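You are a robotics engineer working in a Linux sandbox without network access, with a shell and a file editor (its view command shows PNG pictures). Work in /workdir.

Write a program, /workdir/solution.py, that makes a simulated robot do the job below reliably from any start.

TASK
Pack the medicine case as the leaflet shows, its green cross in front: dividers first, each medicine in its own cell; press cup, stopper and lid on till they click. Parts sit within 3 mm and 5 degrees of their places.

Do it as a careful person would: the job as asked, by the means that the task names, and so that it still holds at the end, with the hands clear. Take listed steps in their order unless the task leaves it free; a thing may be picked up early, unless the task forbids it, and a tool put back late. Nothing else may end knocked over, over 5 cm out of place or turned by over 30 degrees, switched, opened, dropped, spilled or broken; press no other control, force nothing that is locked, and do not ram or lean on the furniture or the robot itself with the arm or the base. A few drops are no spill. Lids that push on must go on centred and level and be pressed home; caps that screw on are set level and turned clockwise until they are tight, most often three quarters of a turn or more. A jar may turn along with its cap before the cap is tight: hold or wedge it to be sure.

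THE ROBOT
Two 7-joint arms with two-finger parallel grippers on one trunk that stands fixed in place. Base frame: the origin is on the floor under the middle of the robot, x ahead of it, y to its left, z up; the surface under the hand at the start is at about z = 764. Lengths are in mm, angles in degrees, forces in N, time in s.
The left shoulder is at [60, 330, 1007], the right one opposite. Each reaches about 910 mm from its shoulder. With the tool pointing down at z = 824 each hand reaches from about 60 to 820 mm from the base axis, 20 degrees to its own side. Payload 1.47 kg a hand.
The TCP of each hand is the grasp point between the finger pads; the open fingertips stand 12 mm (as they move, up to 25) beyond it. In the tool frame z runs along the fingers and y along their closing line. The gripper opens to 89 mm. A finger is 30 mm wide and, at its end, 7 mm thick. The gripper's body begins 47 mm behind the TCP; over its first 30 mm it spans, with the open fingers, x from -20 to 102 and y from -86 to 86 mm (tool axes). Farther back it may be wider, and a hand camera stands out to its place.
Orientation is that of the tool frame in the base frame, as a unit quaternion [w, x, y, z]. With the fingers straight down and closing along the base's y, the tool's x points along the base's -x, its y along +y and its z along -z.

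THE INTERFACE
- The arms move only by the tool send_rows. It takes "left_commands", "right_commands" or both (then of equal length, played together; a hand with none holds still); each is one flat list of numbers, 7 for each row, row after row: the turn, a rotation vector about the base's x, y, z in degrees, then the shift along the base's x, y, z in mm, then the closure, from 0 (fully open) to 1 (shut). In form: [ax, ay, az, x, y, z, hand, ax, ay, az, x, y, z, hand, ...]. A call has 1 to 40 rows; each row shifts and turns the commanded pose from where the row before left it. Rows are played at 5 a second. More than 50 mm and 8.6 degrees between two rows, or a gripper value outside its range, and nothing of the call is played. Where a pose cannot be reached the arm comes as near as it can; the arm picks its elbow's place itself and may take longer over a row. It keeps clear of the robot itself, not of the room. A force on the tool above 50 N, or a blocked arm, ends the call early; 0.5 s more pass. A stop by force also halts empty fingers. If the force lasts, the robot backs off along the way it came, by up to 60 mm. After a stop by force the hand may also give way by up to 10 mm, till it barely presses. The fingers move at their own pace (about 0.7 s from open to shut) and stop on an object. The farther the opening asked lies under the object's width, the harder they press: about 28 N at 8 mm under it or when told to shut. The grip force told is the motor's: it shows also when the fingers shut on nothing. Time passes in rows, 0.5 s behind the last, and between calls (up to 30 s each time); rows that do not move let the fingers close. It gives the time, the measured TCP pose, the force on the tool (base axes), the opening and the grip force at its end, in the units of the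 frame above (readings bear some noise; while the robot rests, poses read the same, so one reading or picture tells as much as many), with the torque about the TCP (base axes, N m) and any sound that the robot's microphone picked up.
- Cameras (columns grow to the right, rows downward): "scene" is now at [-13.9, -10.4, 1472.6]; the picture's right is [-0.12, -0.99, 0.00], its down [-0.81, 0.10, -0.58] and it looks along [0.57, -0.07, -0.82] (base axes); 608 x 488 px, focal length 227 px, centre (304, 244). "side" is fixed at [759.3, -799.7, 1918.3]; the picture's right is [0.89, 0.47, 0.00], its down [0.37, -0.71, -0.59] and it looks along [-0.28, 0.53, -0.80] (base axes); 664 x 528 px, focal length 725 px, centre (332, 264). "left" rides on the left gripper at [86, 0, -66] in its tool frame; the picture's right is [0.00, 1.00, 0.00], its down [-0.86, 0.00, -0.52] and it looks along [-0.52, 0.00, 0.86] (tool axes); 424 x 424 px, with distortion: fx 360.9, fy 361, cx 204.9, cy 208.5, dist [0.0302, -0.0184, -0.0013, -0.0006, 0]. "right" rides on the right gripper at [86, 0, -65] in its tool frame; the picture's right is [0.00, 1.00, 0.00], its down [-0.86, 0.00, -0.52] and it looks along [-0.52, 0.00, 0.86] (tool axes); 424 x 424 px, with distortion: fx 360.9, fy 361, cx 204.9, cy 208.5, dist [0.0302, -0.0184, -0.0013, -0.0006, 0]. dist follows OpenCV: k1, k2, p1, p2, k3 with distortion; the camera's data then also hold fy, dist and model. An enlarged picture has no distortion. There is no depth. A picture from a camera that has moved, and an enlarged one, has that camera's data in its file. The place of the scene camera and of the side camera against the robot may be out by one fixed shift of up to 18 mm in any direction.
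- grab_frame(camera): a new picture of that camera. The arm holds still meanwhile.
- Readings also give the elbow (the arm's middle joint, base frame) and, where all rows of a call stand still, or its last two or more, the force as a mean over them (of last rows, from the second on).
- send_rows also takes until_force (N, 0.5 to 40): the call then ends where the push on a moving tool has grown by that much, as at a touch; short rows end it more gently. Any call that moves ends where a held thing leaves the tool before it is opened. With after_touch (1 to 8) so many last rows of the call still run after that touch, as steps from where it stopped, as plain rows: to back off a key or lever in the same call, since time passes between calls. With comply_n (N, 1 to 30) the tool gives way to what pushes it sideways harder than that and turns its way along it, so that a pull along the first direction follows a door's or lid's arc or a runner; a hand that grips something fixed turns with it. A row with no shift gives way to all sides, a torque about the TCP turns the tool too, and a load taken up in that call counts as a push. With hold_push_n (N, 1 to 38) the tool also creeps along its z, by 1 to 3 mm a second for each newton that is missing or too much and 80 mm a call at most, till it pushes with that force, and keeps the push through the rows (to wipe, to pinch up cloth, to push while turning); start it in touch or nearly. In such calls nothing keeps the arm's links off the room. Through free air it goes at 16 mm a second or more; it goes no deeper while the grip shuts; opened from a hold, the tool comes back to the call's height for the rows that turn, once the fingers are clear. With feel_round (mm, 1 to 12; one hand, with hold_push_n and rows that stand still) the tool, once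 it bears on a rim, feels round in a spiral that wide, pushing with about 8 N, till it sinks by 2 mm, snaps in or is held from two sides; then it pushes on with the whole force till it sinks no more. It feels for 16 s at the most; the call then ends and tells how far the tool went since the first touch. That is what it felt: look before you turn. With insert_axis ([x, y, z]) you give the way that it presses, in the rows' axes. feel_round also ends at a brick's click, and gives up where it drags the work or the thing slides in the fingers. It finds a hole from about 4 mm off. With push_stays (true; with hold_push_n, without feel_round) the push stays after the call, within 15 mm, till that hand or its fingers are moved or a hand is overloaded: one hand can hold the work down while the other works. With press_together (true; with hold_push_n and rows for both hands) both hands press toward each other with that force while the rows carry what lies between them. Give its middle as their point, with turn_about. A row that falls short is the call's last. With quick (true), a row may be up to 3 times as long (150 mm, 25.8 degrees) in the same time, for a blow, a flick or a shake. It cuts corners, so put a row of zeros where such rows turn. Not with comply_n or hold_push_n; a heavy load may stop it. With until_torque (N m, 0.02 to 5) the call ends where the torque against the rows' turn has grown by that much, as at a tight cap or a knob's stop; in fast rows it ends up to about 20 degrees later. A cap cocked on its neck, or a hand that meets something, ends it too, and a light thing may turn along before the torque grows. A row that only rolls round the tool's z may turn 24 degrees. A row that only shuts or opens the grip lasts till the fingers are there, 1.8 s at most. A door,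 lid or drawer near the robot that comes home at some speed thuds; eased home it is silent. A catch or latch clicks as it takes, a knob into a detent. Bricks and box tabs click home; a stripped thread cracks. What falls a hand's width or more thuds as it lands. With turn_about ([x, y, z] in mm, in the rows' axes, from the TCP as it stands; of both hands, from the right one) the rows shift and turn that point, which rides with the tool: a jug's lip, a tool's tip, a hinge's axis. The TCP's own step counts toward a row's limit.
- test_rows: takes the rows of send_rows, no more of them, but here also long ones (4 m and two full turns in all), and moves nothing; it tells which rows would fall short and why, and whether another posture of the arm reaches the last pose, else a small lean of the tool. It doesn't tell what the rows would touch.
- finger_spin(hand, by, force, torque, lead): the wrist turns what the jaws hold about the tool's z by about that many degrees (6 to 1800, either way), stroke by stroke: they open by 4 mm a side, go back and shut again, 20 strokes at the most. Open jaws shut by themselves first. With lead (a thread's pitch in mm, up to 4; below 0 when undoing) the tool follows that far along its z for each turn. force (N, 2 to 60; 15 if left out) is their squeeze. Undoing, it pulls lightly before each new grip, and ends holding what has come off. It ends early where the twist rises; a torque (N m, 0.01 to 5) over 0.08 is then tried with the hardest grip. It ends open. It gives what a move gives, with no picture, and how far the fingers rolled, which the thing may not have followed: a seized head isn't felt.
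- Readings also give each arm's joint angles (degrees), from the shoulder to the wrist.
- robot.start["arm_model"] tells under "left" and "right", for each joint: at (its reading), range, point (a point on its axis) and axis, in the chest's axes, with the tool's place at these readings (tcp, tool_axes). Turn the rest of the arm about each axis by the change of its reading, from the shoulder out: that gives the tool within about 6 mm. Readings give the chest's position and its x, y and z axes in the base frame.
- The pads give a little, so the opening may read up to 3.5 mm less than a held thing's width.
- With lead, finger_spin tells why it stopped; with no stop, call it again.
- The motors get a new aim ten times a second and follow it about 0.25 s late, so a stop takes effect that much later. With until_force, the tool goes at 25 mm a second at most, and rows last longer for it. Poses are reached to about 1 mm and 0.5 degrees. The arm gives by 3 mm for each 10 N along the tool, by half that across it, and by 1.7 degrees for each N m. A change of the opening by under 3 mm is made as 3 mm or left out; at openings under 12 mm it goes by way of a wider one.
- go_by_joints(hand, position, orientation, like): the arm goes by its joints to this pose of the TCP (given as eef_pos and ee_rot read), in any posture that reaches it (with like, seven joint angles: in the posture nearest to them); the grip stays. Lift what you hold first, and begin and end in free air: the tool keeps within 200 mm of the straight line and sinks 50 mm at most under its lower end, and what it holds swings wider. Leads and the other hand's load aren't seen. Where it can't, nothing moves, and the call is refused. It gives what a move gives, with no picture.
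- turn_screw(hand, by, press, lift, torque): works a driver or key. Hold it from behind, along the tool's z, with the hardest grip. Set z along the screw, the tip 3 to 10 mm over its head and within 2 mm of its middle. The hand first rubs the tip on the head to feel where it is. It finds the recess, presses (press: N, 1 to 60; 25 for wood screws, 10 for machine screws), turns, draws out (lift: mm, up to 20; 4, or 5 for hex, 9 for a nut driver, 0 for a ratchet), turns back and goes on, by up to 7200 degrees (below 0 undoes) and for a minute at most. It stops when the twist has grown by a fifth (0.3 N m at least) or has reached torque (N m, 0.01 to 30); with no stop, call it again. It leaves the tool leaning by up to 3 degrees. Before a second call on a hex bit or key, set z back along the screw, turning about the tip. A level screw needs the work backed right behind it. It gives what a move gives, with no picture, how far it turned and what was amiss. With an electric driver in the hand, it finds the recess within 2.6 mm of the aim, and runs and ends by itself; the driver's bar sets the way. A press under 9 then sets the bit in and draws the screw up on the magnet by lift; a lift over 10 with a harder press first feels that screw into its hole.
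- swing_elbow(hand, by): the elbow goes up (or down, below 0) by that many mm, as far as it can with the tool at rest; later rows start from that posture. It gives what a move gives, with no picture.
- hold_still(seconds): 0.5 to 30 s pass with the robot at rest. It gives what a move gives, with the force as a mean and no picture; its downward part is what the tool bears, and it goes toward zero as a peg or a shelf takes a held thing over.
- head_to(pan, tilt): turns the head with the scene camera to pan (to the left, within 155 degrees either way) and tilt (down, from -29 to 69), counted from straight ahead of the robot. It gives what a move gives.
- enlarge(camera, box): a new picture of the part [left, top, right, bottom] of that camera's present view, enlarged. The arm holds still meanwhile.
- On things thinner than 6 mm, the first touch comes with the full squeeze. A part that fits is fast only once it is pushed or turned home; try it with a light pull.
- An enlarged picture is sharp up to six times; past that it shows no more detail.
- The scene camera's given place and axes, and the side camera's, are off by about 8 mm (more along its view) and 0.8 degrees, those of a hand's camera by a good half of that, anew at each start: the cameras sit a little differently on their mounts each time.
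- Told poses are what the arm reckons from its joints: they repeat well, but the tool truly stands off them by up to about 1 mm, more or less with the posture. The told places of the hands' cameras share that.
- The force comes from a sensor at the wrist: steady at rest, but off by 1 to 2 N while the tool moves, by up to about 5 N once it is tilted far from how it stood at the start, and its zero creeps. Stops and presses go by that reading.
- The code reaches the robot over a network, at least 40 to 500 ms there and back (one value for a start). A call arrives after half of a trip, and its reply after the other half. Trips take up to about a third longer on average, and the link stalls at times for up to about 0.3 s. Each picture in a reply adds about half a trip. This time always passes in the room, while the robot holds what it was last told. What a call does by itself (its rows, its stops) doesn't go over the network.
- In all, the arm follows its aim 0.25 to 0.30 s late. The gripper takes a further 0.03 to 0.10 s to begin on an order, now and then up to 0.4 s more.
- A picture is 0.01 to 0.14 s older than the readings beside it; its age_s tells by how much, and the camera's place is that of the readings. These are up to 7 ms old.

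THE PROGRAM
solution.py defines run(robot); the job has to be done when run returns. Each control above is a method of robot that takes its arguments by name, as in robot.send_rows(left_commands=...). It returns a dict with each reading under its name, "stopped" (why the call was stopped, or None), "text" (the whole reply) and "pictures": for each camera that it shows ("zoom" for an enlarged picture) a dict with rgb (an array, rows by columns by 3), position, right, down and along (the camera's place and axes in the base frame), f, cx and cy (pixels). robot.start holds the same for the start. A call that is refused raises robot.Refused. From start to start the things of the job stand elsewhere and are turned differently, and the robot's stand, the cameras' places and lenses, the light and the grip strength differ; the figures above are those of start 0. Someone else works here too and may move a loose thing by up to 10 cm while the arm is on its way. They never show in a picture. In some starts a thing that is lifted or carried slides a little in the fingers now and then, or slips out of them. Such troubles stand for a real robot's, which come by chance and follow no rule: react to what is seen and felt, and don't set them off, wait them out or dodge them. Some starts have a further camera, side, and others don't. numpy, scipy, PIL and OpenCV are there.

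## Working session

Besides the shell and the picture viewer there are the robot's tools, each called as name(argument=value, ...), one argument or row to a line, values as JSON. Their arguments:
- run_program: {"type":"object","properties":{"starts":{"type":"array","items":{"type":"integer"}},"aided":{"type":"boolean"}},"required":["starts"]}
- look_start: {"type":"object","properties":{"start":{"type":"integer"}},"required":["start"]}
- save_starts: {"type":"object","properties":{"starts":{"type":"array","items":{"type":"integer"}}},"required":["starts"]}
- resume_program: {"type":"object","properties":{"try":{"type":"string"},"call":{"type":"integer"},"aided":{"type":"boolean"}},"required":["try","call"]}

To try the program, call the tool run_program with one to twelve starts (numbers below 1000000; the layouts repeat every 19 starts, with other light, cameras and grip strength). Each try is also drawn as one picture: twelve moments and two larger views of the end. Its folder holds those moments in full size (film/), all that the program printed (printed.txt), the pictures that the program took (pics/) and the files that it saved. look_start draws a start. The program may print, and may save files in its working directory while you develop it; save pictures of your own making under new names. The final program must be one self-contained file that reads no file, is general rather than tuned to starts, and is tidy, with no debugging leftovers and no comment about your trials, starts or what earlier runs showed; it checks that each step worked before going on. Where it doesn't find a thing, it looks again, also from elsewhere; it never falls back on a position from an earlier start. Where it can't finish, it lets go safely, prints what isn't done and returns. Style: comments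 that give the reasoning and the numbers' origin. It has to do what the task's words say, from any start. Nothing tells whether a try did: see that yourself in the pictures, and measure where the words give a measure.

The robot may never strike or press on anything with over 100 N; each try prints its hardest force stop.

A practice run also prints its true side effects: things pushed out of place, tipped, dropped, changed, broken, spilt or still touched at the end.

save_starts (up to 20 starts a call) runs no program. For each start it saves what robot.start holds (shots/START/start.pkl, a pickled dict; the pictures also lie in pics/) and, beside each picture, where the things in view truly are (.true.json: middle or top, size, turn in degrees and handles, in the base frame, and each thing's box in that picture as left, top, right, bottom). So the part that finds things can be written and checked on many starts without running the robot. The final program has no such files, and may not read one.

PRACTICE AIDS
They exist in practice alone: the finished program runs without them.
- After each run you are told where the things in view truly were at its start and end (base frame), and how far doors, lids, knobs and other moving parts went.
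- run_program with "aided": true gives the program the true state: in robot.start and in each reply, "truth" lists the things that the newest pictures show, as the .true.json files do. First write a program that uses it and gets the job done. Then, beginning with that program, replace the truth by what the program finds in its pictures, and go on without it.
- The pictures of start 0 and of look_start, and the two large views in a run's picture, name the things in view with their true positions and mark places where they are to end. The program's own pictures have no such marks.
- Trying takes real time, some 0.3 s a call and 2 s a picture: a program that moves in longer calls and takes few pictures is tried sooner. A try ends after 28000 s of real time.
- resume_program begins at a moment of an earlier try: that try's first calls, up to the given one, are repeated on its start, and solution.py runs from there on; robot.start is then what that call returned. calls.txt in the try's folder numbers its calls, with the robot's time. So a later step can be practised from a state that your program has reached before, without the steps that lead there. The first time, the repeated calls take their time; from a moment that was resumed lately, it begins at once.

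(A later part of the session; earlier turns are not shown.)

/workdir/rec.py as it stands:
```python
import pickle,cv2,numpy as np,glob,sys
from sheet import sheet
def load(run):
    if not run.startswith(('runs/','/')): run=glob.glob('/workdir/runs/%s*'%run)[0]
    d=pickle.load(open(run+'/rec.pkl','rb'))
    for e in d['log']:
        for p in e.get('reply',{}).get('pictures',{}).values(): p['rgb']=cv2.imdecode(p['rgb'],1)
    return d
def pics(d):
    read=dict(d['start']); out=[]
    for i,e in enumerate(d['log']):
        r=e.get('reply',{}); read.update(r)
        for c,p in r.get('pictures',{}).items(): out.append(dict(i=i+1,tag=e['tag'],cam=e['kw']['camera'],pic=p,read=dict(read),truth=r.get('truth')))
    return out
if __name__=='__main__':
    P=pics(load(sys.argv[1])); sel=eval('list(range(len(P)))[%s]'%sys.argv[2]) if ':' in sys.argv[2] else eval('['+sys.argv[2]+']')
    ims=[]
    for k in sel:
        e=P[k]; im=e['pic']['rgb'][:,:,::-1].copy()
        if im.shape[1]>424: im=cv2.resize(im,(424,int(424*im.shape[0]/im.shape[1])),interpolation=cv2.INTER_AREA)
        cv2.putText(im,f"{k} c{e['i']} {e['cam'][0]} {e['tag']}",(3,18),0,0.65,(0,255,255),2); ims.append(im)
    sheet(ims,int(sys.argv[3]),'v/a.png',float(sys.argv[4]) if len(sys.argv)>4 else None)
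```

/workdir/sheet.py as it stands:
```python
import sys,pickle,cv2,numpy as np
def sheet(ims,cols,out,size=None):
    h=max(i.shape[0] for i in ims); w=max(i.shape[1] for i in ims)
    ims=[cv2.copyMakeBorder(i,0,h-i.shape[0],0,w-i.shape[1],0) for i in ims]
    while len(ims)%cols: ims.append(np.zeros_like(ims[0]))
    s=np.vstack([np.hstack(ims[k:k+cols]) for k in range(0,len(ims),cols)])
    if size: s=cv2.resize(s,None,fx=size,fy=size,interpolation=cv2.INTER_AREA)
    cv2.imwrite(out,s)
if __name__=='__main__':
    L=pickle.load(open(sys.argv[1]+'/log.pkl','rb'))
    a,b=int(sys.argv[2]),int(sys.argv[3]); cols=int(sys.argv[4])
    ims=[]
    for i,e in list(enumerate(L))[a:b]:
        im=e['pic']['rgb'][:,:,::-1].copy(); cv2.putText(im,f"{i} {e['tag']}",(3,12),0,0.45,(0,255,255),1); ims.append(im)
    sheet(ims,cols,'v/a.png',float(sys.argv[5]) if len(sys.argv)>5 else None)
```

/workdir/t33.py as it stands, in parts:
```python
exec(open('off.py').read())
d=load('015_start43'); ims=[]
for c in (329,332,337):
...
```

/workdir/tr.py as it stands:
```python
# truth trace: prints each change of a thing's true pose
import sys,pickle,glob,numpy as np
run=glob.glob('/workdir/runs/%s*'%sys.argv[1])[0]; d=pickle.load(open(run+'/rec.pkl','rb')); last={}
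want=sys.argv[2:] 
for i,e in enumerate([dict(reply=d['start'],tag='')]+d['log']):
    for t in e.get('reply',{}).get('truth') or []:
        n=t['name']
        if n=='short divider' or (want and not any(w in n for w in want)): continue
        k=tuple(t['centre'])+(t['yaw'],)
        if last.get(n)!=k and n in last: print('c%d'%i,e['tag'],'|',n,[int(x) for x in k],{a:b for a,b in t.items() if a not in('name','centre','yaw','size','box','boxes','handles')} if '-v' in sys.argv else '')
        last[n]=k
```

```bash
cd /workdir && grep -A200 -m1 "measure stopper" runs/015_start50/log.txt | cut -c1-130 | grep -vE "hover|closed|press " | head -60; python3 tr.py 015_start50 tube cup | tail -12
```

```text
c404 t860 measure stopper at [ 687.7 -261.4  773.6] tilt 0.0 e0.63 c0.81 s2.0 True
c404 t860 off stopper [  83.9 -145.3  -53.5] 0.0
c404 t860 off stopper [  83.9 -145.3  -53.5] 0.0
c404 t860 plan stopper right 1.4 36 True False 0
c414 t880 held stopper at [ 603.6 -118.3  856.8] tilt 0.5 e0.59 c0.81 s1.7 [-0.6  0.2 -0.4 -0.2  0.5  0. ]
c417 t883 held stopper at [ 604.2 -117.4  838.7] tilt 0.2 e0.61 c0.81 s1.6 [-0.6  0.5  0.4 -0.1 -0.2  0. ]
c419 t889 down stopper 1.6 [-0.3 -0.9  0.9] [ 0.9 -1.   1.6 -0.2  0.1 -0. ]
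c431 t907 inspect stopper at [ 604.3 -116.5  829.3] tilt 0.0 e0.56 c0.78 s1.4
c431 t907 off stopper [ 0.5 -0.5  2.1] 0.0
c436 t916 measure stopper at [ 604.2 -117.1  828.7] tilt 0.0 e0.53 c0.69 s1.4 True
c436 t916 off stopper [ 0.2 -0.5  1.7] 0.0
c436 t916 off stopper [ 0.2 -0.5  1.7] 0.0
  [c445 heard] snap
c452 t954 measure tablet tube at [ 604.9 -116.9  777.6] tilt 0.0 e0.59 c0.68 s2.0 True
c452 t954 flipped tablet tube 179.2
c452 t954 off tablet tube [ 0.7 -0.7  1. ] 179.2
>> tablet tube: there is no way to take the tablet tube
c456 t969 measure tablet tube at [ 558.1 -143.3  855.9] tilt 111.1 e0.30 c0.52 s2.0 False
c458 t973 stock tablet tube at [823.2 -76.1 770.9] tilt 0.0 e0.25 c0.47 s0.6
c467 t998 measure tablet tube at [901.3 -87.1 794.2] tilt 99.9 e0.29 c0.37 s2.0 False
c471 t1004 stock tablet tube at [ 865.7 -142.5  780.1] tilt 0.0 e0.36 c0.23 s1.7
c477 t1020 measure tablet tube at [ 919.9 -125.9  816.3] tilt 103.2 e0.24 c0.51 s1.6 False
c479 t1024 stock tablet tube at [903.4 -89.8 805.8] tilt 94.9 e0.29 c0.34 s1.0
c486 t1041 measure tablet tube at [899.7 -85.4 816.3] tilt 103.7 e0.28 c0.41 s2.0 False
c490 t1048 stock tablet tube at [ 842.4 -281.8  783.8] tilt 12.7 e0.23 c0.51 s0.7
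c497 t1065 measure tablet tube at [ 852.9 -300.1  839.5] tilt 168.2 e0.28 c0.54 s1.3 False
c501 t1072 stock tablet tube at [ 903.1 -174.1  791.6] tilt 97.0 e0.38 c0.51 s2.0
c508 t1089 measure tablet tube at [ 901.  -173.8  794.8] tilt 102.2 e0.39 c0.45 s2.0 False
>> tablet tube: the tablet tube could not be measured
c512 t1096 stock tablet tube at [ 776.2 -124.4  791.6] tilt 100.4 e0.30 c0.33 s1.9
c518 t1111 measure tablet tube at [ 777.2 -123.3  791.7] tilt 100.7 e0.27 c0.22 s2.0 False
c524 t1123 stock tablet tube at [ 774.5 -109.8  781.3] tilt 80.9 e0.35 c0.28 s3.0
c532 t1144 measure tablet tube at [ 775.4 -111.4  780.1] tilt 80.2 e0.28 c0.26 s2.0 False
c540 t1159 stock tablet tube at [334.3 -59.1 782.1] tilt 88.6 e0.23 c0.60 s0.7
c545 t1169 measure tablet tube at [330.9 -56.2 777.9] tilt 83.2 e0.27 c-0.05 s2.0 False
c549 t1176 stock tablet tube at [ 605.2 -113.6  890.6] tilt 173.4 e0.33 c0.65 s1.0
c553 t1184 measure tablet tube at [ 604.8 -116.8  777.7] tilt 0.0 e0.55 c0.78 s2.0 True
c553 t1184 flipped tablet tube 179.7
c553 t1184 off tablet tube [ 0.5 -0.9  1.5] 179.7
>> tablet tube: there is no way to take the tablet tube
c557 t1200 measure tablet tube at [ 547.1 -109.8  852.4] tilt 104.8 e0.28 c0.58 s2.0 False
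c557 t1200 stock tablet tube at [ 471.1 -247.3  766.7] tilt 0.0 e0.23 c0.71 s0.4
c562 t1212 measure tablet tube at [ 415.9 -235.2  807.2] tilt 114.7 e0.14 c0.23 s1.4 False
c564 t1215 stock tablet tube at [425.4 -72.  768.9] tilt 0.0 e0.31 c0.49 s0.8
c568 t1223 measure tablet tube at [471.3 -74.1 780.5] tilt 35.8 e0.18 c0.14 s2.0 False
c568 t1223 stock tablet tube at [ 603.3 -115.8  811.9] tilt 81.6 e0.36 c0.59 s0.8
c572 t1232 measure tablet tube at [ 637.2 -116.   771.1] tilt 46.8 e0.20 c0.44 s0.5 False
c574 t1236 stock tablet tube at [414.5  45.  789. ] tilt 93.2 e0.54 c0.66 s0.6
c579 t1250 measure tablet tube at [361.2  47.  790.5] tilt 73.8 e0.21 c0.16 s2.0 False
c583 t1257 stock tablet tube at [461.8 -76.9 784.5] tilt 97.3 e0.26 c0.31 s1.3
c590 t1274 measure tablet tube at [ 368.  -113.6  819.8] tilt 121.0 e0.17 c0.17 s2.0 False
>> tablet tube: the tablet tube could not be measured
c594 t1282 stock tablet tube at [ 553.1 -112.   832.4] tilt 92.8 e0.44 c0.53 s2.0
c599 t1293 measure tablet tube at [ 604.8 -116.8  777.4] tilt 0.0 e0.58 c0.64 s2.0 True
c599 t1293 flipped tablet tube 179.2
c599 t1293 off tablet tube [ 0.  -0.9  1.2] 179.3
>> tablet tube: there is no way to take the tablet tube
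c603 t1310 measure tablet tube at [ 654.8 -117.7  800.6] tilt 52.8 e0.26 c0.62 s2.0 False
c607 t1316 stock tablet tube at [351.   28.4 784.6] tilt 87.3 e0.31 c0.51 s0.5
c613 t1335 measure tablet tube at [406.8  19.6 777.7] tilt 0.0 e0.23 c0.10 s2.0 False
c444 press  | tube stopper [605, -116, 837, -39] 
c445 press  | tablet tube [605, -117, 804, -60] 
c445 press  | tube stopper [605, -117, 836, -39] 
c446 press  | tablet tube [605, -117, 805, -60] 
c446 press  | tube stopper [605, -117, 836, -40] 
c767 hover cup | dosing cup [785, -213, 782, 150] 
c768 closed cup | dosing cup [786, -213, 826, 150] 
c769 closed cup | dosing cup [684, -216, 812, 120] 
c770 closed cup | dosing cup [683, -216, 812, 120] 
c772 closed cup | dosing cup [684, -216, 812, 120] 
c773 held cup | dosing cup [683, -215, 790, 120] 
c777 held cup | dosing cup [683, -215, 782, 120] 
```

```bash
cd /workdir && grep -A12 -m1 "closed short divider 1" runs/015_start41/log.txt | cut -c1-140;  grep -A60 -m1 "closed short divider 1" runs/015_start48/log.txt | cut -c1-140 | grep -v " off "; python3 - <<'E'
from rec import *
ims=[]
for run,cs in (('015_start41',(96,112)),('015_start43',(94,115)),('015_start48',(95,112))):
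    P=pics(load(run)); sel=[e for e in P if cs[0]<=e['i']<=cs[1]][:4]
    for e in sel:
        im=e['pic']['rgb'][:,:,::-1].copy(); cv2.putText(im,f"{run[-2:]} c{e['i']}",(3,18),0,0.65,(0,255,255),2); ims.append(im)
sheet(ims,4,'v/a.png',1.0)
E
```

```text
c102 t237 closed short divider 1 False 2.8 25.0 [-0.1 -0.3 -0.2  0.3  0.2 -0.3]
  [c103 stopped] stopped in row 4 (left hand): the held thing left the tool; the commanded pose is now the 
>> short divider 1: the left arm stopped: stopped in row 4 (left hand): the held thing left the tool; the commanded pose is now the measured
c108 t244 stock short divider 1 at [519.8 319.8 777.5] tilt 87.8 e0.80 c0.75 s0.6
c112 t250 measure short divider 1 at [518.6 319.7 785.9] tilt 87.9 e0.76 c0.77 s1.5 True
c112 t250 off short divider 1 [-45.2 260.1  -7.2] 118.8
>> short divider 1: there is no way to take the short divider 1
c116 t264 measure short divider 1 at [518.8 319.8 786.4] tilt 88.7 e0.67 c0.82 s1.5 True
c116 t264 off short divider 1 [-45.1 260.2  -6.9] 119.1
>> short divider 1: there is no way to take the short divider 1
c120 t282 measure short divider 1 at [518.9 319.9 786.7] tilt 88.7 e0.66 c0.82 s1.5 True
c120 t282 off short divider 1 [-45.  260.3  -6.6] 119.1
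>> short divider 1: there is no way to take the short divider 1
c94 t211 closed short divider 1 False 2.7 25.2 [-0.5 -0.5 -0.5 -0.2  0.  -0.4]
  [c95 stopped] stopped in row 4 (left hand): the held thing left the tool; the commanded pose is now the 
>> short divider 1: the left arm stopped: stopped in row 4 (left hand): the held thing left the tool; the commanded pose is now the measured
c100 t218 stock short divider 1 at [459.7  97.8 788.8] tilt 0.0 e0.80 c0.61 s1.0
c100 t218 stock short divider 2 at [367.2 121.  768.6] tilt 2.1 e0.74 c0.38 s1.0
c100 t218 stock short divider 3 at [411.5 114.4 780.2] tilt 6.0 e0.86 c0.66 s1.0
c104 t227 measure short divider 1 at [448.2 114.4 782.5] tilt 27.0 e0.54 c0.38 s2.0 True
c104 t227 plan short divider 1 left 7.2 3 True False 27
c106 t248 hover short divider 1 at [447.9 116.4 782.4] tilt 27.0 e0.81 c0.35 s0.6
c109 t253 closed short divider 1 False 4.9 26.2 [ 3.8  0.6  1.2 -0.  -0.7  0.7]
c115 t261 held short divider 1 at [ 427.5 -138.9  827.7] tilt 11.9 e0.70 c0.62 s1.6 [-2.9 -1.3  9.8  0.9 11.8 -0.2]
>> short divider 1: the short divider 1 has slid too far in the fingers
c124 t282 measure short divider 1 at [ 427.6 -139.7  800.3] tilt 12.6 e0.70 c0.75 s2.0 True
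c124 t282 stock balm at [ 367.6 -350.6  770.3] tilt 0.0 e0.56 c0.70 s1.0
c124 t282 plan short divider 1 right 0.4 3 True False 3
c126 t298 hover short divider 1 at [ 427.5 -139.6  800.1] tilt 12.6 e0.55 c0.48 s1.0
c129 t304 closed short divider 1 False 3.2 25.2 [ 0.5  0.4 -0.3 -0.1  0.1  0.3]
c135 t312 held short divider 1 at [ 423.9 -139.2  837.9] tilt 0.8 e0.61 c0.74 s1.0 [-1.2  0.1 -0.6 -0.6 -0.3 -0.2]
c138 t314 held short divider 1 at [ 424.5 -139.3  816.6] tilt 0.3 e0.59 c0.72 s1.0 [-0.  -0.1 -0.4  0.6 -0.2  0. ]
c140 t317 down short divider 1 32.7 [ 0.8 -0.3 -0.4] [ 1.4  0.4 32.7 -0.1  0.1  0.2]
c143 t318 held short divider 1 at [ 422.5 -139.6  816.9] tilt 0.1 e0.59 c0.73 s1.0 [ 0.1 -0.6 -0.6  0.3  0.   0. ]
c145 t324 down short divider 1 2.8 [0.4 0.1 0.7] [-0.4  0.4  2.8  0.2  0.1 -0.2]
c148 t326 held short divider 1 at [ 423.1 -141.   814.9] tilt 0.9 e0.63 c0.72 s1.0 [-0.2  0.5  0.9 -0.5  0.   0.1]
c150 t332 down short divider 1 1.8 [ 0.9  0.1 -0.1] [ 0.1  0.   1.8 -0.2  0.1 -0.2]
c155 t336 inspect short divider 1 at [ 425.6 -140.2  778.5] tilt 0.0 e0.72 c0.79 s1.3
c160 t346 measure short divider 1 at [ 425.5 -140.4  776.8] tilt 0.0 e0.69 c0.74 s1.6 True
c160 t346 stock short divider 2 at [ 522.3 -124.5  774.5] tilt 1.5 e0.65 c0.47 s1.5
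c164 t361 measure short divider 2 at [ 531.  -133.7  762. ] tilt 24.7 e0.80 c0.54 s0.7 True
c169 t383 measure stopper at [ 530.8 -239.2  772.8] tilt 0.0 e0.53 c0.82 s2.0 True
c171 t388 hover stopper at [ 531.2 -238.6  774. ] tilt 0.0 e0.67 c0.82 s1.0
c174 t393 closed stopper False 35.9 27.5 [-1.  -0.9 -0.2  0.  -0.4  0.4]
c180 t403 held stopper at [ 565.9 -312.7  804.3] tilt 0.4 e0.58 c0.61 s1.1 [ 0.2 -0.7 -1.3 -0.  -0.8 -0.1]
c183 t405 held stopper at [ 566.1 -313.5  780.7] tilt 1.0 e0.62 c0.66 s1.1 [0.2 0.1 0.2 0.3 0.5 0. ]
c185 t409 down stopper 1.0 [0.5 0.  0.3] [-0.6 -0.7  1.  -0.1 -0.3  0.2]
c195 t431 measure short divider 2 at [ 539.1 -134.1  754.8] tilt 31.4 e0.74 c0.26 s0.3 True
c200 t453 measure saline at [ 448.6 -238.9  772.7] tilt 0.0 e0.66 c0.78 s2.0 True
c202 t459 hover saline at [ 448.4 -238.9  772.1] tilt 0.0 e0.74 c0.84 s1.0
c205 t464 closed saline False 30.5 12.7 [ 0.2 -0.  -0.1  0.3 -0.2  0.3]
c211 t475 held saline at [ 460.9 -413.3  802.3] tilt 0.7 e0.55 c0.78 s1.4 [-1.6 -0.7  0.8 -0.2 -0.6  0.4]
c214 t480 held saline at [ 462.9 -414.3  781.1] tilt 0.5 e0.52 c0.77 s1.4 [ 0.1  0.1 -0.1  0.1  0.2  0. ]
c216 t486 down saline -0.9 [0.4 0.  0.9] [-0.1  0.  -0.9  0.1 -0.  -0.1]
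c226 t504 measure short divider 2 at [ 525.6 -137.1  755.8] tilt 8.1 e0.81 c0.62 s1.3 True
>> short divider 2: there is no way to take the short divider 2
c232 t529 measure short divider 2 at [ 540.6 -136.6  754.3] tilt 33.8 e0.70 c0.50 s0.2 True
c236 t546 measure plasters at [ 495.2 -316.4  772.2] tilt 0.0 e0.56 c0.79 s2.0 True
c241 t556 hover plasters at [ 495.3 -316.7  771.4] tilt 0.0 e0.65 c0.83 s1.0
c244 t561 closed plasters False 30.5 13.3 [-0.4  0.2 -0.7  0.   0.2  0.2]
c251 t572 held plasters at [ 459.3 -313.5  802.3] tilt 0.3 e0.56 c0.74 s1.4 [-1.9 -0.6 -0.5 -0.  -0.3  0.2]
c254 t574 held plasters at [ 460.8 -313.8  780.3] tilt 0.1 e0.54 c0.76 s1.4 [ 0.2 -0.   0.2 -0.   0.1 -0.1]
c256 t578 down plasters -1.3 [ 0.5 -0.1  0.3] [ 0.2  0.2 -1.3 -0.1  0.1  0.2]
c269 t599 measure short divider 2 at [ 527.3 -138.2  747.5] tilt 9.6 e0.78 c0.52 s0.9 True
>> short divider 2: there is no way to take the short divider 2
```

View /workdir/v/a.png

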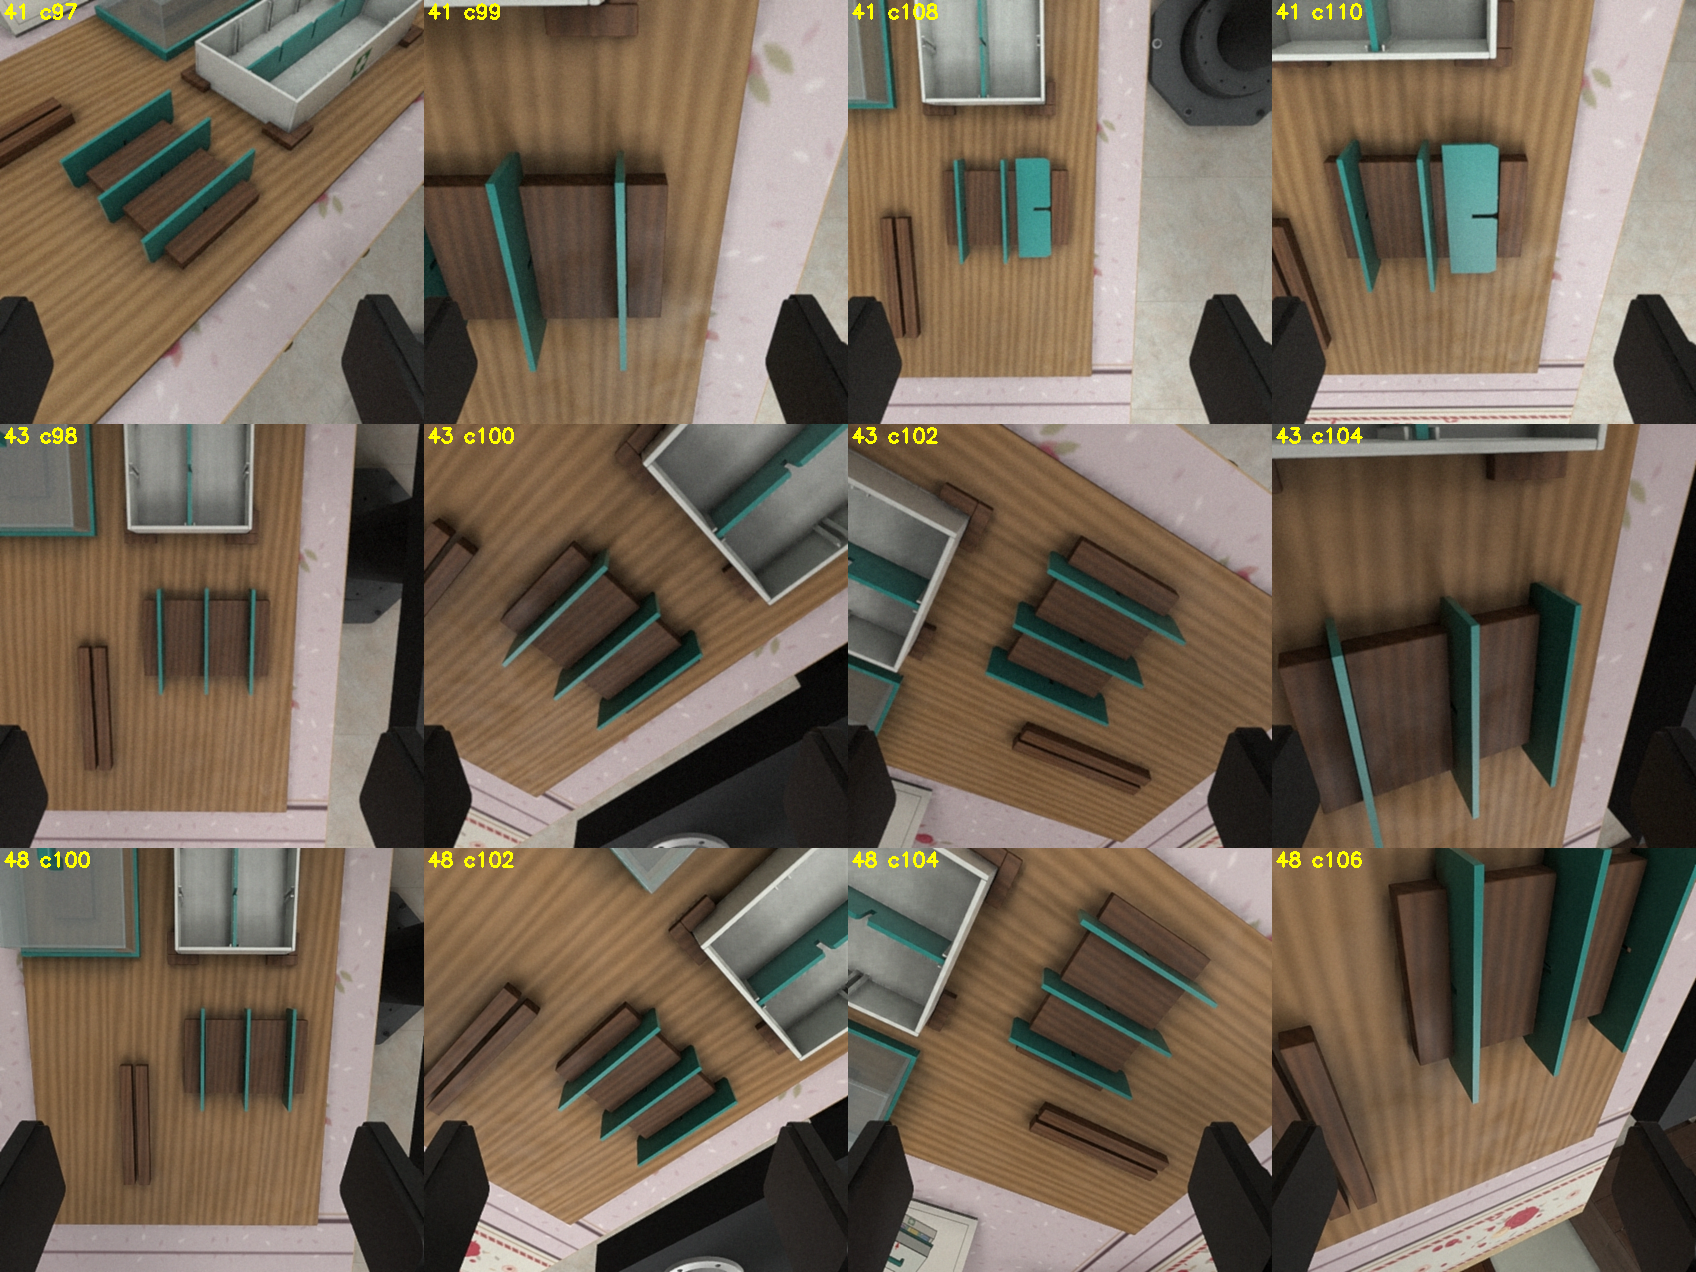

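```bash
cd /workdir && grep -A200 -m1 "measure syrup" runs/015_start47/log.txt | cut -c1-130 | grep -vE "hover|closed|press " | sed -n '1,8p;30,90p'; echo ======; grep -A400 -m1 "measure stopper" runs/015_start52/log.txt | cut -c1-120 | grep -vE "hover|closed|press |held|down" | head -90
```

```text
c254 t460 measure syrup at [ 398.9 -489.2  785.6] tilt 90.1 e0.66 c0.66 s2.0 True
c254 t460 off syrup [-108.5 -562.2  -28.7] 90.2
c254 t460 plan syrup right 10.3 40 False False 20
>> syrup: there is no clear way for the right arm
c268 t490 measure syrup at [ 399.1 -489.   784.2] tilt 89.3 e0.60 c0.71 s2.0 True
c268 t490 off syrup [-107.9 -562.   -29.5] 89.4
c268 t490 plan syrup right 8.5 40 False False 19
>> syrup: there is no clear way for the right arm
c352 t664 off syrup [-109.6 -563.6  -29.6] 89.5
c352 t664 plan syrup right 9.6 40 False False 19
>> syrup: there is no clear way for the right arm
c367 t694 measure syrup at [ 396.7 -490.9  785.3] tilt 90.1 e0.66 c0.66 s2.0 True
c367 t694 off syrup [-109.5 -563.9  -29. ] 90.1
c367 t694 plan syrup right 1.0 40 False False 0
c379 t726 held syrup at [ 409.  -316.   843.9] tilt 90.3 e0.47 c0.47 s1.3 [ 0.8  1.  -0.5 -0.   0.1 -0.6]
c382 t731 held syrup at [ 407.1 -315.   801.6] tilt 91.0 e0.49 c0.47 s1.3 [-0.4  0.2 -0.6 -0.  -0.7 -0.4]
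c384 t737 down syrup 0.3 [-0.1 -0.1  1. ] [-0.1  0.9  0.3 -0.2  0.4  0.1]
c391 t746 measure syrup at [ 408.1 -314.3  793.7] tilt 90.2 e0.65 c0.69 s2.0 True
c391 t746 off syrup [ -61.4 -350.3  -20.7] 90.2
c391 t746 plan syrup right 8.1 40 False False 40
c403 t772 held syrup at [ 483.1 -266.5  804.7] tilt 1.6 e0.55 c0.68 s1.7 [ 1.9  1.9  1.5 -0.8  0.9 -0.8]
c406 t774 held syrup at [ 481.  -264.6  782.2] tilt 0.1 e0.53 c0.70 s1.7 [ 0.1 -0.3 -0.1  0.  -0.1  0.1]
c408 t778 down syrup -0.3 [0.  0.3 1. ] [ 0.5 -0.2 -0.3 -0.1 -0.1  0.1]
c418 t796 measure syrup at [ 479.8 -264.5  774.1] tilt 0.0 e0.66 c0.62 s2.0 True
c418 t796 off syrup [ -26.7 -300.6   -3.2] 0.1
c418 t796 plan syrup right 0.0 23.2 True False 0
  [c426 stopped] stopped in row 9 (right hand): the held thing left the tool; the commanded pose is now the
>> syrup: the right arm stopped: stopped in row 9 (right hand): the held thing left the tool; the commanded pose is now the measur
c431 t816 stock syrup at [ 509.5 -183.7  770.5] tilt 0.0 e0.65 c0.58 s1.0
c435 t822 measure syrup at [ 510.7 -183.1  773.6] tilt 0.0 e0.64 c0.56 s2.0 True
c435 t822 off syrup [   4.2 -219.1   -3.6] 0.1
c435 t822 plan syrup right 0.0 23.2 True False 0
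c446 t842 held syrup at [506.   34.9 856.2] tilt 0.3 e0.62 c0.65 s1.8 [-1.   0.7  0.8  0.  -0.2 -0. ]
c449 t845 held syrup at [506.7  36.  816.8] tilt 0.3 e0.57 c0.64 s1.7 [ 0.6 -0.4 -0.4  0.3  0.4 -0.1]
c451 t852 down syrup 0.2 [0.1 0.  1. ] [0.6 0.2 0.2 0.4 0.2 0. ]
c456 t856 inspect syrup at [506.7  36.4 777.6] tilt 0.0 e0.59 c0.64 s1.6
c456 t856 off syrup [0.4 0.5 0.5] 0.1
c461 t865 measure stopper at [ 744.7 -325.7  768. ] tilt 0.0 e0.65 c0.83 s2.0 True
c461 t865 off stopper [ 238.7 -260.9  -59.7] 0.0
c461 t865 off stopper [ 238.7 -260.9  -59.7] 0.0
c461 t865 plan stopper right 1.6 36 True False 0
c472 t886 held stopper at [506.1 -65.6 853.9] tilt 0.6 e0.59 c0.80 s1.7 [-0.2  0.6  3.   0.4  0.6  0. ]
c475 t890 held stopper at [506.1 -64.  839.5] tilt 0.7 e0.62 c0.76 s1.6 [ 1.   0.3 -0.5 -0.3  0.2  0. ]
c477 t894 down stopper 1.9 [0.  0.1 0.7] [ 0.2  0.1  1.9 -0.4 -0.1  0.2]
  [c482 heard] snap
c488 t907 inspect tablet tube at [505.  -64.3 778.4] tilt 0.0 e0.65 c0.70 s2.0
c488 t907 off tablet tube [-1.6  0.7  0.9] 0.1
c492 t914 measure cup at [ 609.4 -370.6  774.5] tilt 0.0 e0.75 c0.79 s2.0 True
c492 t914 off cup [ 103.  -407.6  -60.6] 0.0
c492 t914 off cup [ 103.  -407.6  -60.6] 0.0
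c492 t914 plan cup right 1.3 29.6 True False 0
c504 t936 held cup at [506.5  36.  872.2] tilt 0.4 e0.71 c0.84 s1.6 [-0.2  0.6  2.5  0.4  0.  -0.1]
c507 t941 held cup at [506.3  36.3 855.2] tilt 0.4 e0.71 c0.83 s1.6 [ 0.1 -0.3 -0.3 -0.4  0.   0. ]
c509 t946 down cup 2.1 [ 0.  -0.1  0.4] [ 0.1  0.5  2.1  0.2 -0.2 -0.1]
c519 t957 inspect cup at [505.9  36.1 835.6] tilt 0.0 e0.70 c0.71 s0.8
c519 t957 off cup [-0.5  0.   1.9] 0.0
c524 t968 measure cup at [505.7  36.6 836.2] tilt 0.0 e0.74 c0.53 s0.9 True
c524 t968 off cup [-0.1  0.3  2.7] 0.0
c524 t968 off cup [-0.1  0.3  2.7] 0.0
  [c531 heard] snap
>> Stopped: the syrup could not be packed. Not done: syrup, balm, lotion, saline, eye drops, lid
>> wall 2168 s, cpu 159 s, 535 calls, 153 pictures
======
c348 t770 measure stopper at [ 765.3 -189.8  772.8] tilt 0.0 e0.66 c0.88 s2.0 True
c348 t770 off stopper [ 157.7 -124.4  -53.8] 0.0
c348 t770 off stopper [ 157.7 -124.4  -53.8] 0.0
c348 t770 plan stopper right 2.1 36 True False 10
  [c369 heard] snap
c375 t818 inspect tablet tube at [606.7 -64.9 777.2] tilt 0.0 e0.63 c0.77 s2.0
c375 t818 off tablet tube [-0.5  0.3  1. ] 0.1
c381 t834 measure cup at [ 805.3 -289.9  770. ] tilt 23.2 e0.72 c0.86 s2.0 True
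c381 t834 off cup [ 202.  -326.1  -64.3] 23.2
c381 t834 off cup [ 202.  -326.1  -64.3] 23.2
c381 t834 plan cup right 6.3 29.5 True False 17
c409 t890 inspect cup at [607.5  36.4 834.8] tilt 0.0 e0.71 c0.73 s0.8
c409 t890 off cup [-0.4  0.6  1.8] 0.0
c414 t907 measure cup at [607.4  36.7 835. ] tilt 0.0 e0.78 c0.55 s0.8 True
c414 t907 off cup [-0.4  0.7  1.7] 0.0
c414 t907 off cup [-0.4  0.7  1.7] 0.0
c423 t928 measure cup at [607.2  37.2 834.9] tilt 0.0 e0.81 c0.56 s0.9 True
c423 t928 off cup [-0.3  1.   1.7] 0.0
c423 t928 plan cup left 2.6 29.6 True False 0
c448 t984 inspect cup at [605.1  37.2 835.1] tilt 0.0 e0.76 c0.70 s0.8
c448 t984 off cup [-1.6 -0.1  2. ] 0.0
c454 t1002 measure cup at [605.4  37.3 835.5] tilt 0.0 e0.86 c0.71 s0.8 True
c454 t1002 off cup [-1.9  0.2  1.7] 0.0
c454 t1002 off cup [-1.9  0.2  1.7] 0.0
c464 t1023 measure cup at [604.9  37.6 835.2] tilt 0.0 e0.81 c0.53 s0.8 True
c464 t1023 off cup [-2.3  0.6  1.6] 0.0
c464 t1023 plan cup left 2.6 29.6 True False 0
c491 t1078 inspect cup at [603.5  37.4 835.2] tilt 0.0 e0.70 c0.70 s0.8
c491 t1078 off cup [-1.4 -0.   2.2] 0.0
c495 t1087 measure cup at [603.7  37.5 835.3] tilt 0.0 e0.85 c0.71 s0.8 True
c495 t1087 off cup [-2.   0.4  1.5] 0.0
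c495 t1087 off cup [-2.   0.4  1.5] 0.0
c504 t1106 measure cup at [603.4  37.5 835.3] tilt 0.0 e0.80 c0.56 s0.8 True
c504 t1106 off cup [-2.   0.6  1.4] 0.0
c504 t1106 plan cup left 2.6 29.6 True False 0
c529 t1153 inspect cup at [602.8  37.3 835. ] tilt 0.0 e0.64 c0.70 s0.8
c529 t1153 off cup [-1.2  0.   1.9] 0.0
c533 t1162 measure cup at [603.1  37.6 835.1] tilt 0.0 e0.86 c0.72 s0.8 True
c533 t1162 off cup [-1.6  0.4  1.7] 0.0
c533 t1162 off cup [-1.6  0.4  1.7] 0.0
c542 t1181 measure cup at [602.9  37.5 835.2] tilt 0.0 e0.84 c0.56 s0.8 True
c542 t1181 off cup [-1.8  0.7  1.4] 0.0
c542 t1181 plan cup left 2.7 29.6 True False 0
  [c561 heard] snap
c567 t1231 inspect syrup at [600.9  37.5 776.5] tilt 0.0 e0.61 c0.85 s2.0
c567 t1231 off syrup [-5.6  0.7  1.1] 0.1
c572 t1242 measure syrup at [601.   37.3 776.8] tilt 0.0 e0.72 c0.87 s2.0 True
c572 t1242 off syrup [-5.8  1.1  1. ] 0.1
c572 t1242 plan syrup left 0.0 29.6 True False 0
>> syrup: the syrup does not go in
c618 t1343 measure syrup at [576.4 284.9 772.1] tilt 0.0 e0.66 c0.86 s2.0 True
c618 t1343 off syrup [-30.3 249.   -3.9] 0.1
c618 t1343 plan syrup left 0.0 29.6 True False 0
c639 t1383 inspect syrup at [606.9  35.8 777. ] tilt 0.0 e0.67 c0.86 s1.9
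c639 t1383 off syrup [ 0.2 -0.4  1.1] 0.1
c643 t1393 measure balm at [ 549.6 -346.8  772.3] tilt 0.0 e0.56 c0.74 s2.0 True
c643 t1393 off balm [  -3.5 -230.4   -3.8] 0.1
c643 t1393 plan balm right 0.0 30 True False 0
c664 t1436 inspect balm at [ 554.2 -116.7  776.3] tilt 0.0 e0.58 c0.80 s1.5
c664 t1436 off balm [ 0.8 -0.4 -0.1] 0.1
c668 t1446 measure lotion at [ 472.7 -435.6  772.6] tilt 0.0 e0.66 c0.77 s2.0 True
c668 t1446 off lotion [ -80.4 -370.1   -3.8] 0.1
c668 t1446 plan lotion right 0.0 22.8 True False 0
c690 t1489 inspect lotion at [553.4 -65.9 776.4] tilt 0.0 e0.64 c0.75 s1.7
c690 t1489 off lotion [ 0.3 -0.5  0.2] 0.1
c695 t1499 measure saline at [ 462.2 -130.6  770. ] tilt 16.4 e0.68 c0.76 s2.0 True
c695 t1499 off saline [ -99.4 -114.7   -7.4] 17.6
c695 t1499 plan saline right 3.6 31 True False 6
c711 t1529 stock saline at [ 408.2 -162.   779.8] tilt 82.8 e0.45 c0.66 s1.0
c716 t1539 measure saline at [ 452.6 -151.3  783.7] tilt 90.1 e0.67 c0.75 s2.0 True
c716 t1539 off saline [-104.3 -168.3  -24.4] 90.2
c716 t1539 plan saline right 2.5 42 False False 12
c740 t1590 measure saline at [ 512.6 -182.   787.4] tilt 89.9 e0.80 c0.64 s2.0 True
c740 t1590 off saline [ -40.5 -199.2  -20.7] 90.0
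c740 t1590 plan saline right 10.0 42 False False 20
>> saline: the saline is not where it was
c747 t1608 measure saline at [ 492.  -227.3  789.7] tilt 95.8 e0.21 c0.05 s2.0 False
c747 t1608 stock saline at [ 565.5 -180.2  787.3] tilt 89.5 e0.75 c0.67 s2.0
c751 t1617 measure saline at [ 565.7 -180.5  787.5] tilt 89.7 e0.70 c0.76 s2.0 True
c751 t1617 off saline [  12.6 -197.8  -20.5] 89.8
c751 t1617 plan saline right 9.8 42 False False 20
c775 t1674 measure saline at [ 511.  -214.8  772.3] tilt 0.0 e0.72 c0.75 s2.0 True
c775 t1674 off saline [ -41.7 -200.1   -3.8] 0.4
c775 t1674 plan saline right 3.0 31 True False 0
c786 t1695 stock saline at [ 501.  -222.3  767. ] tilt 0.0 e0.77 c0.78 s1.0
c790 t1703 measure saline at [ 502.  -222.4  771.6] tilt 0.0 e0.64 c0.80 s2.0 True
c790 t1703 off saline [ -50.7 -207.7   -4.5] 16.4
c790 t1703 plan saline right 3.0 31 True False 0
c811 t1748 inspect saline at [553.1 -15.3 776.9] tilt 0.0 e0.82 c0.77 s1.5
c811 t1748 off saline [ 0.3 -0.4  0.7] 0.9
```

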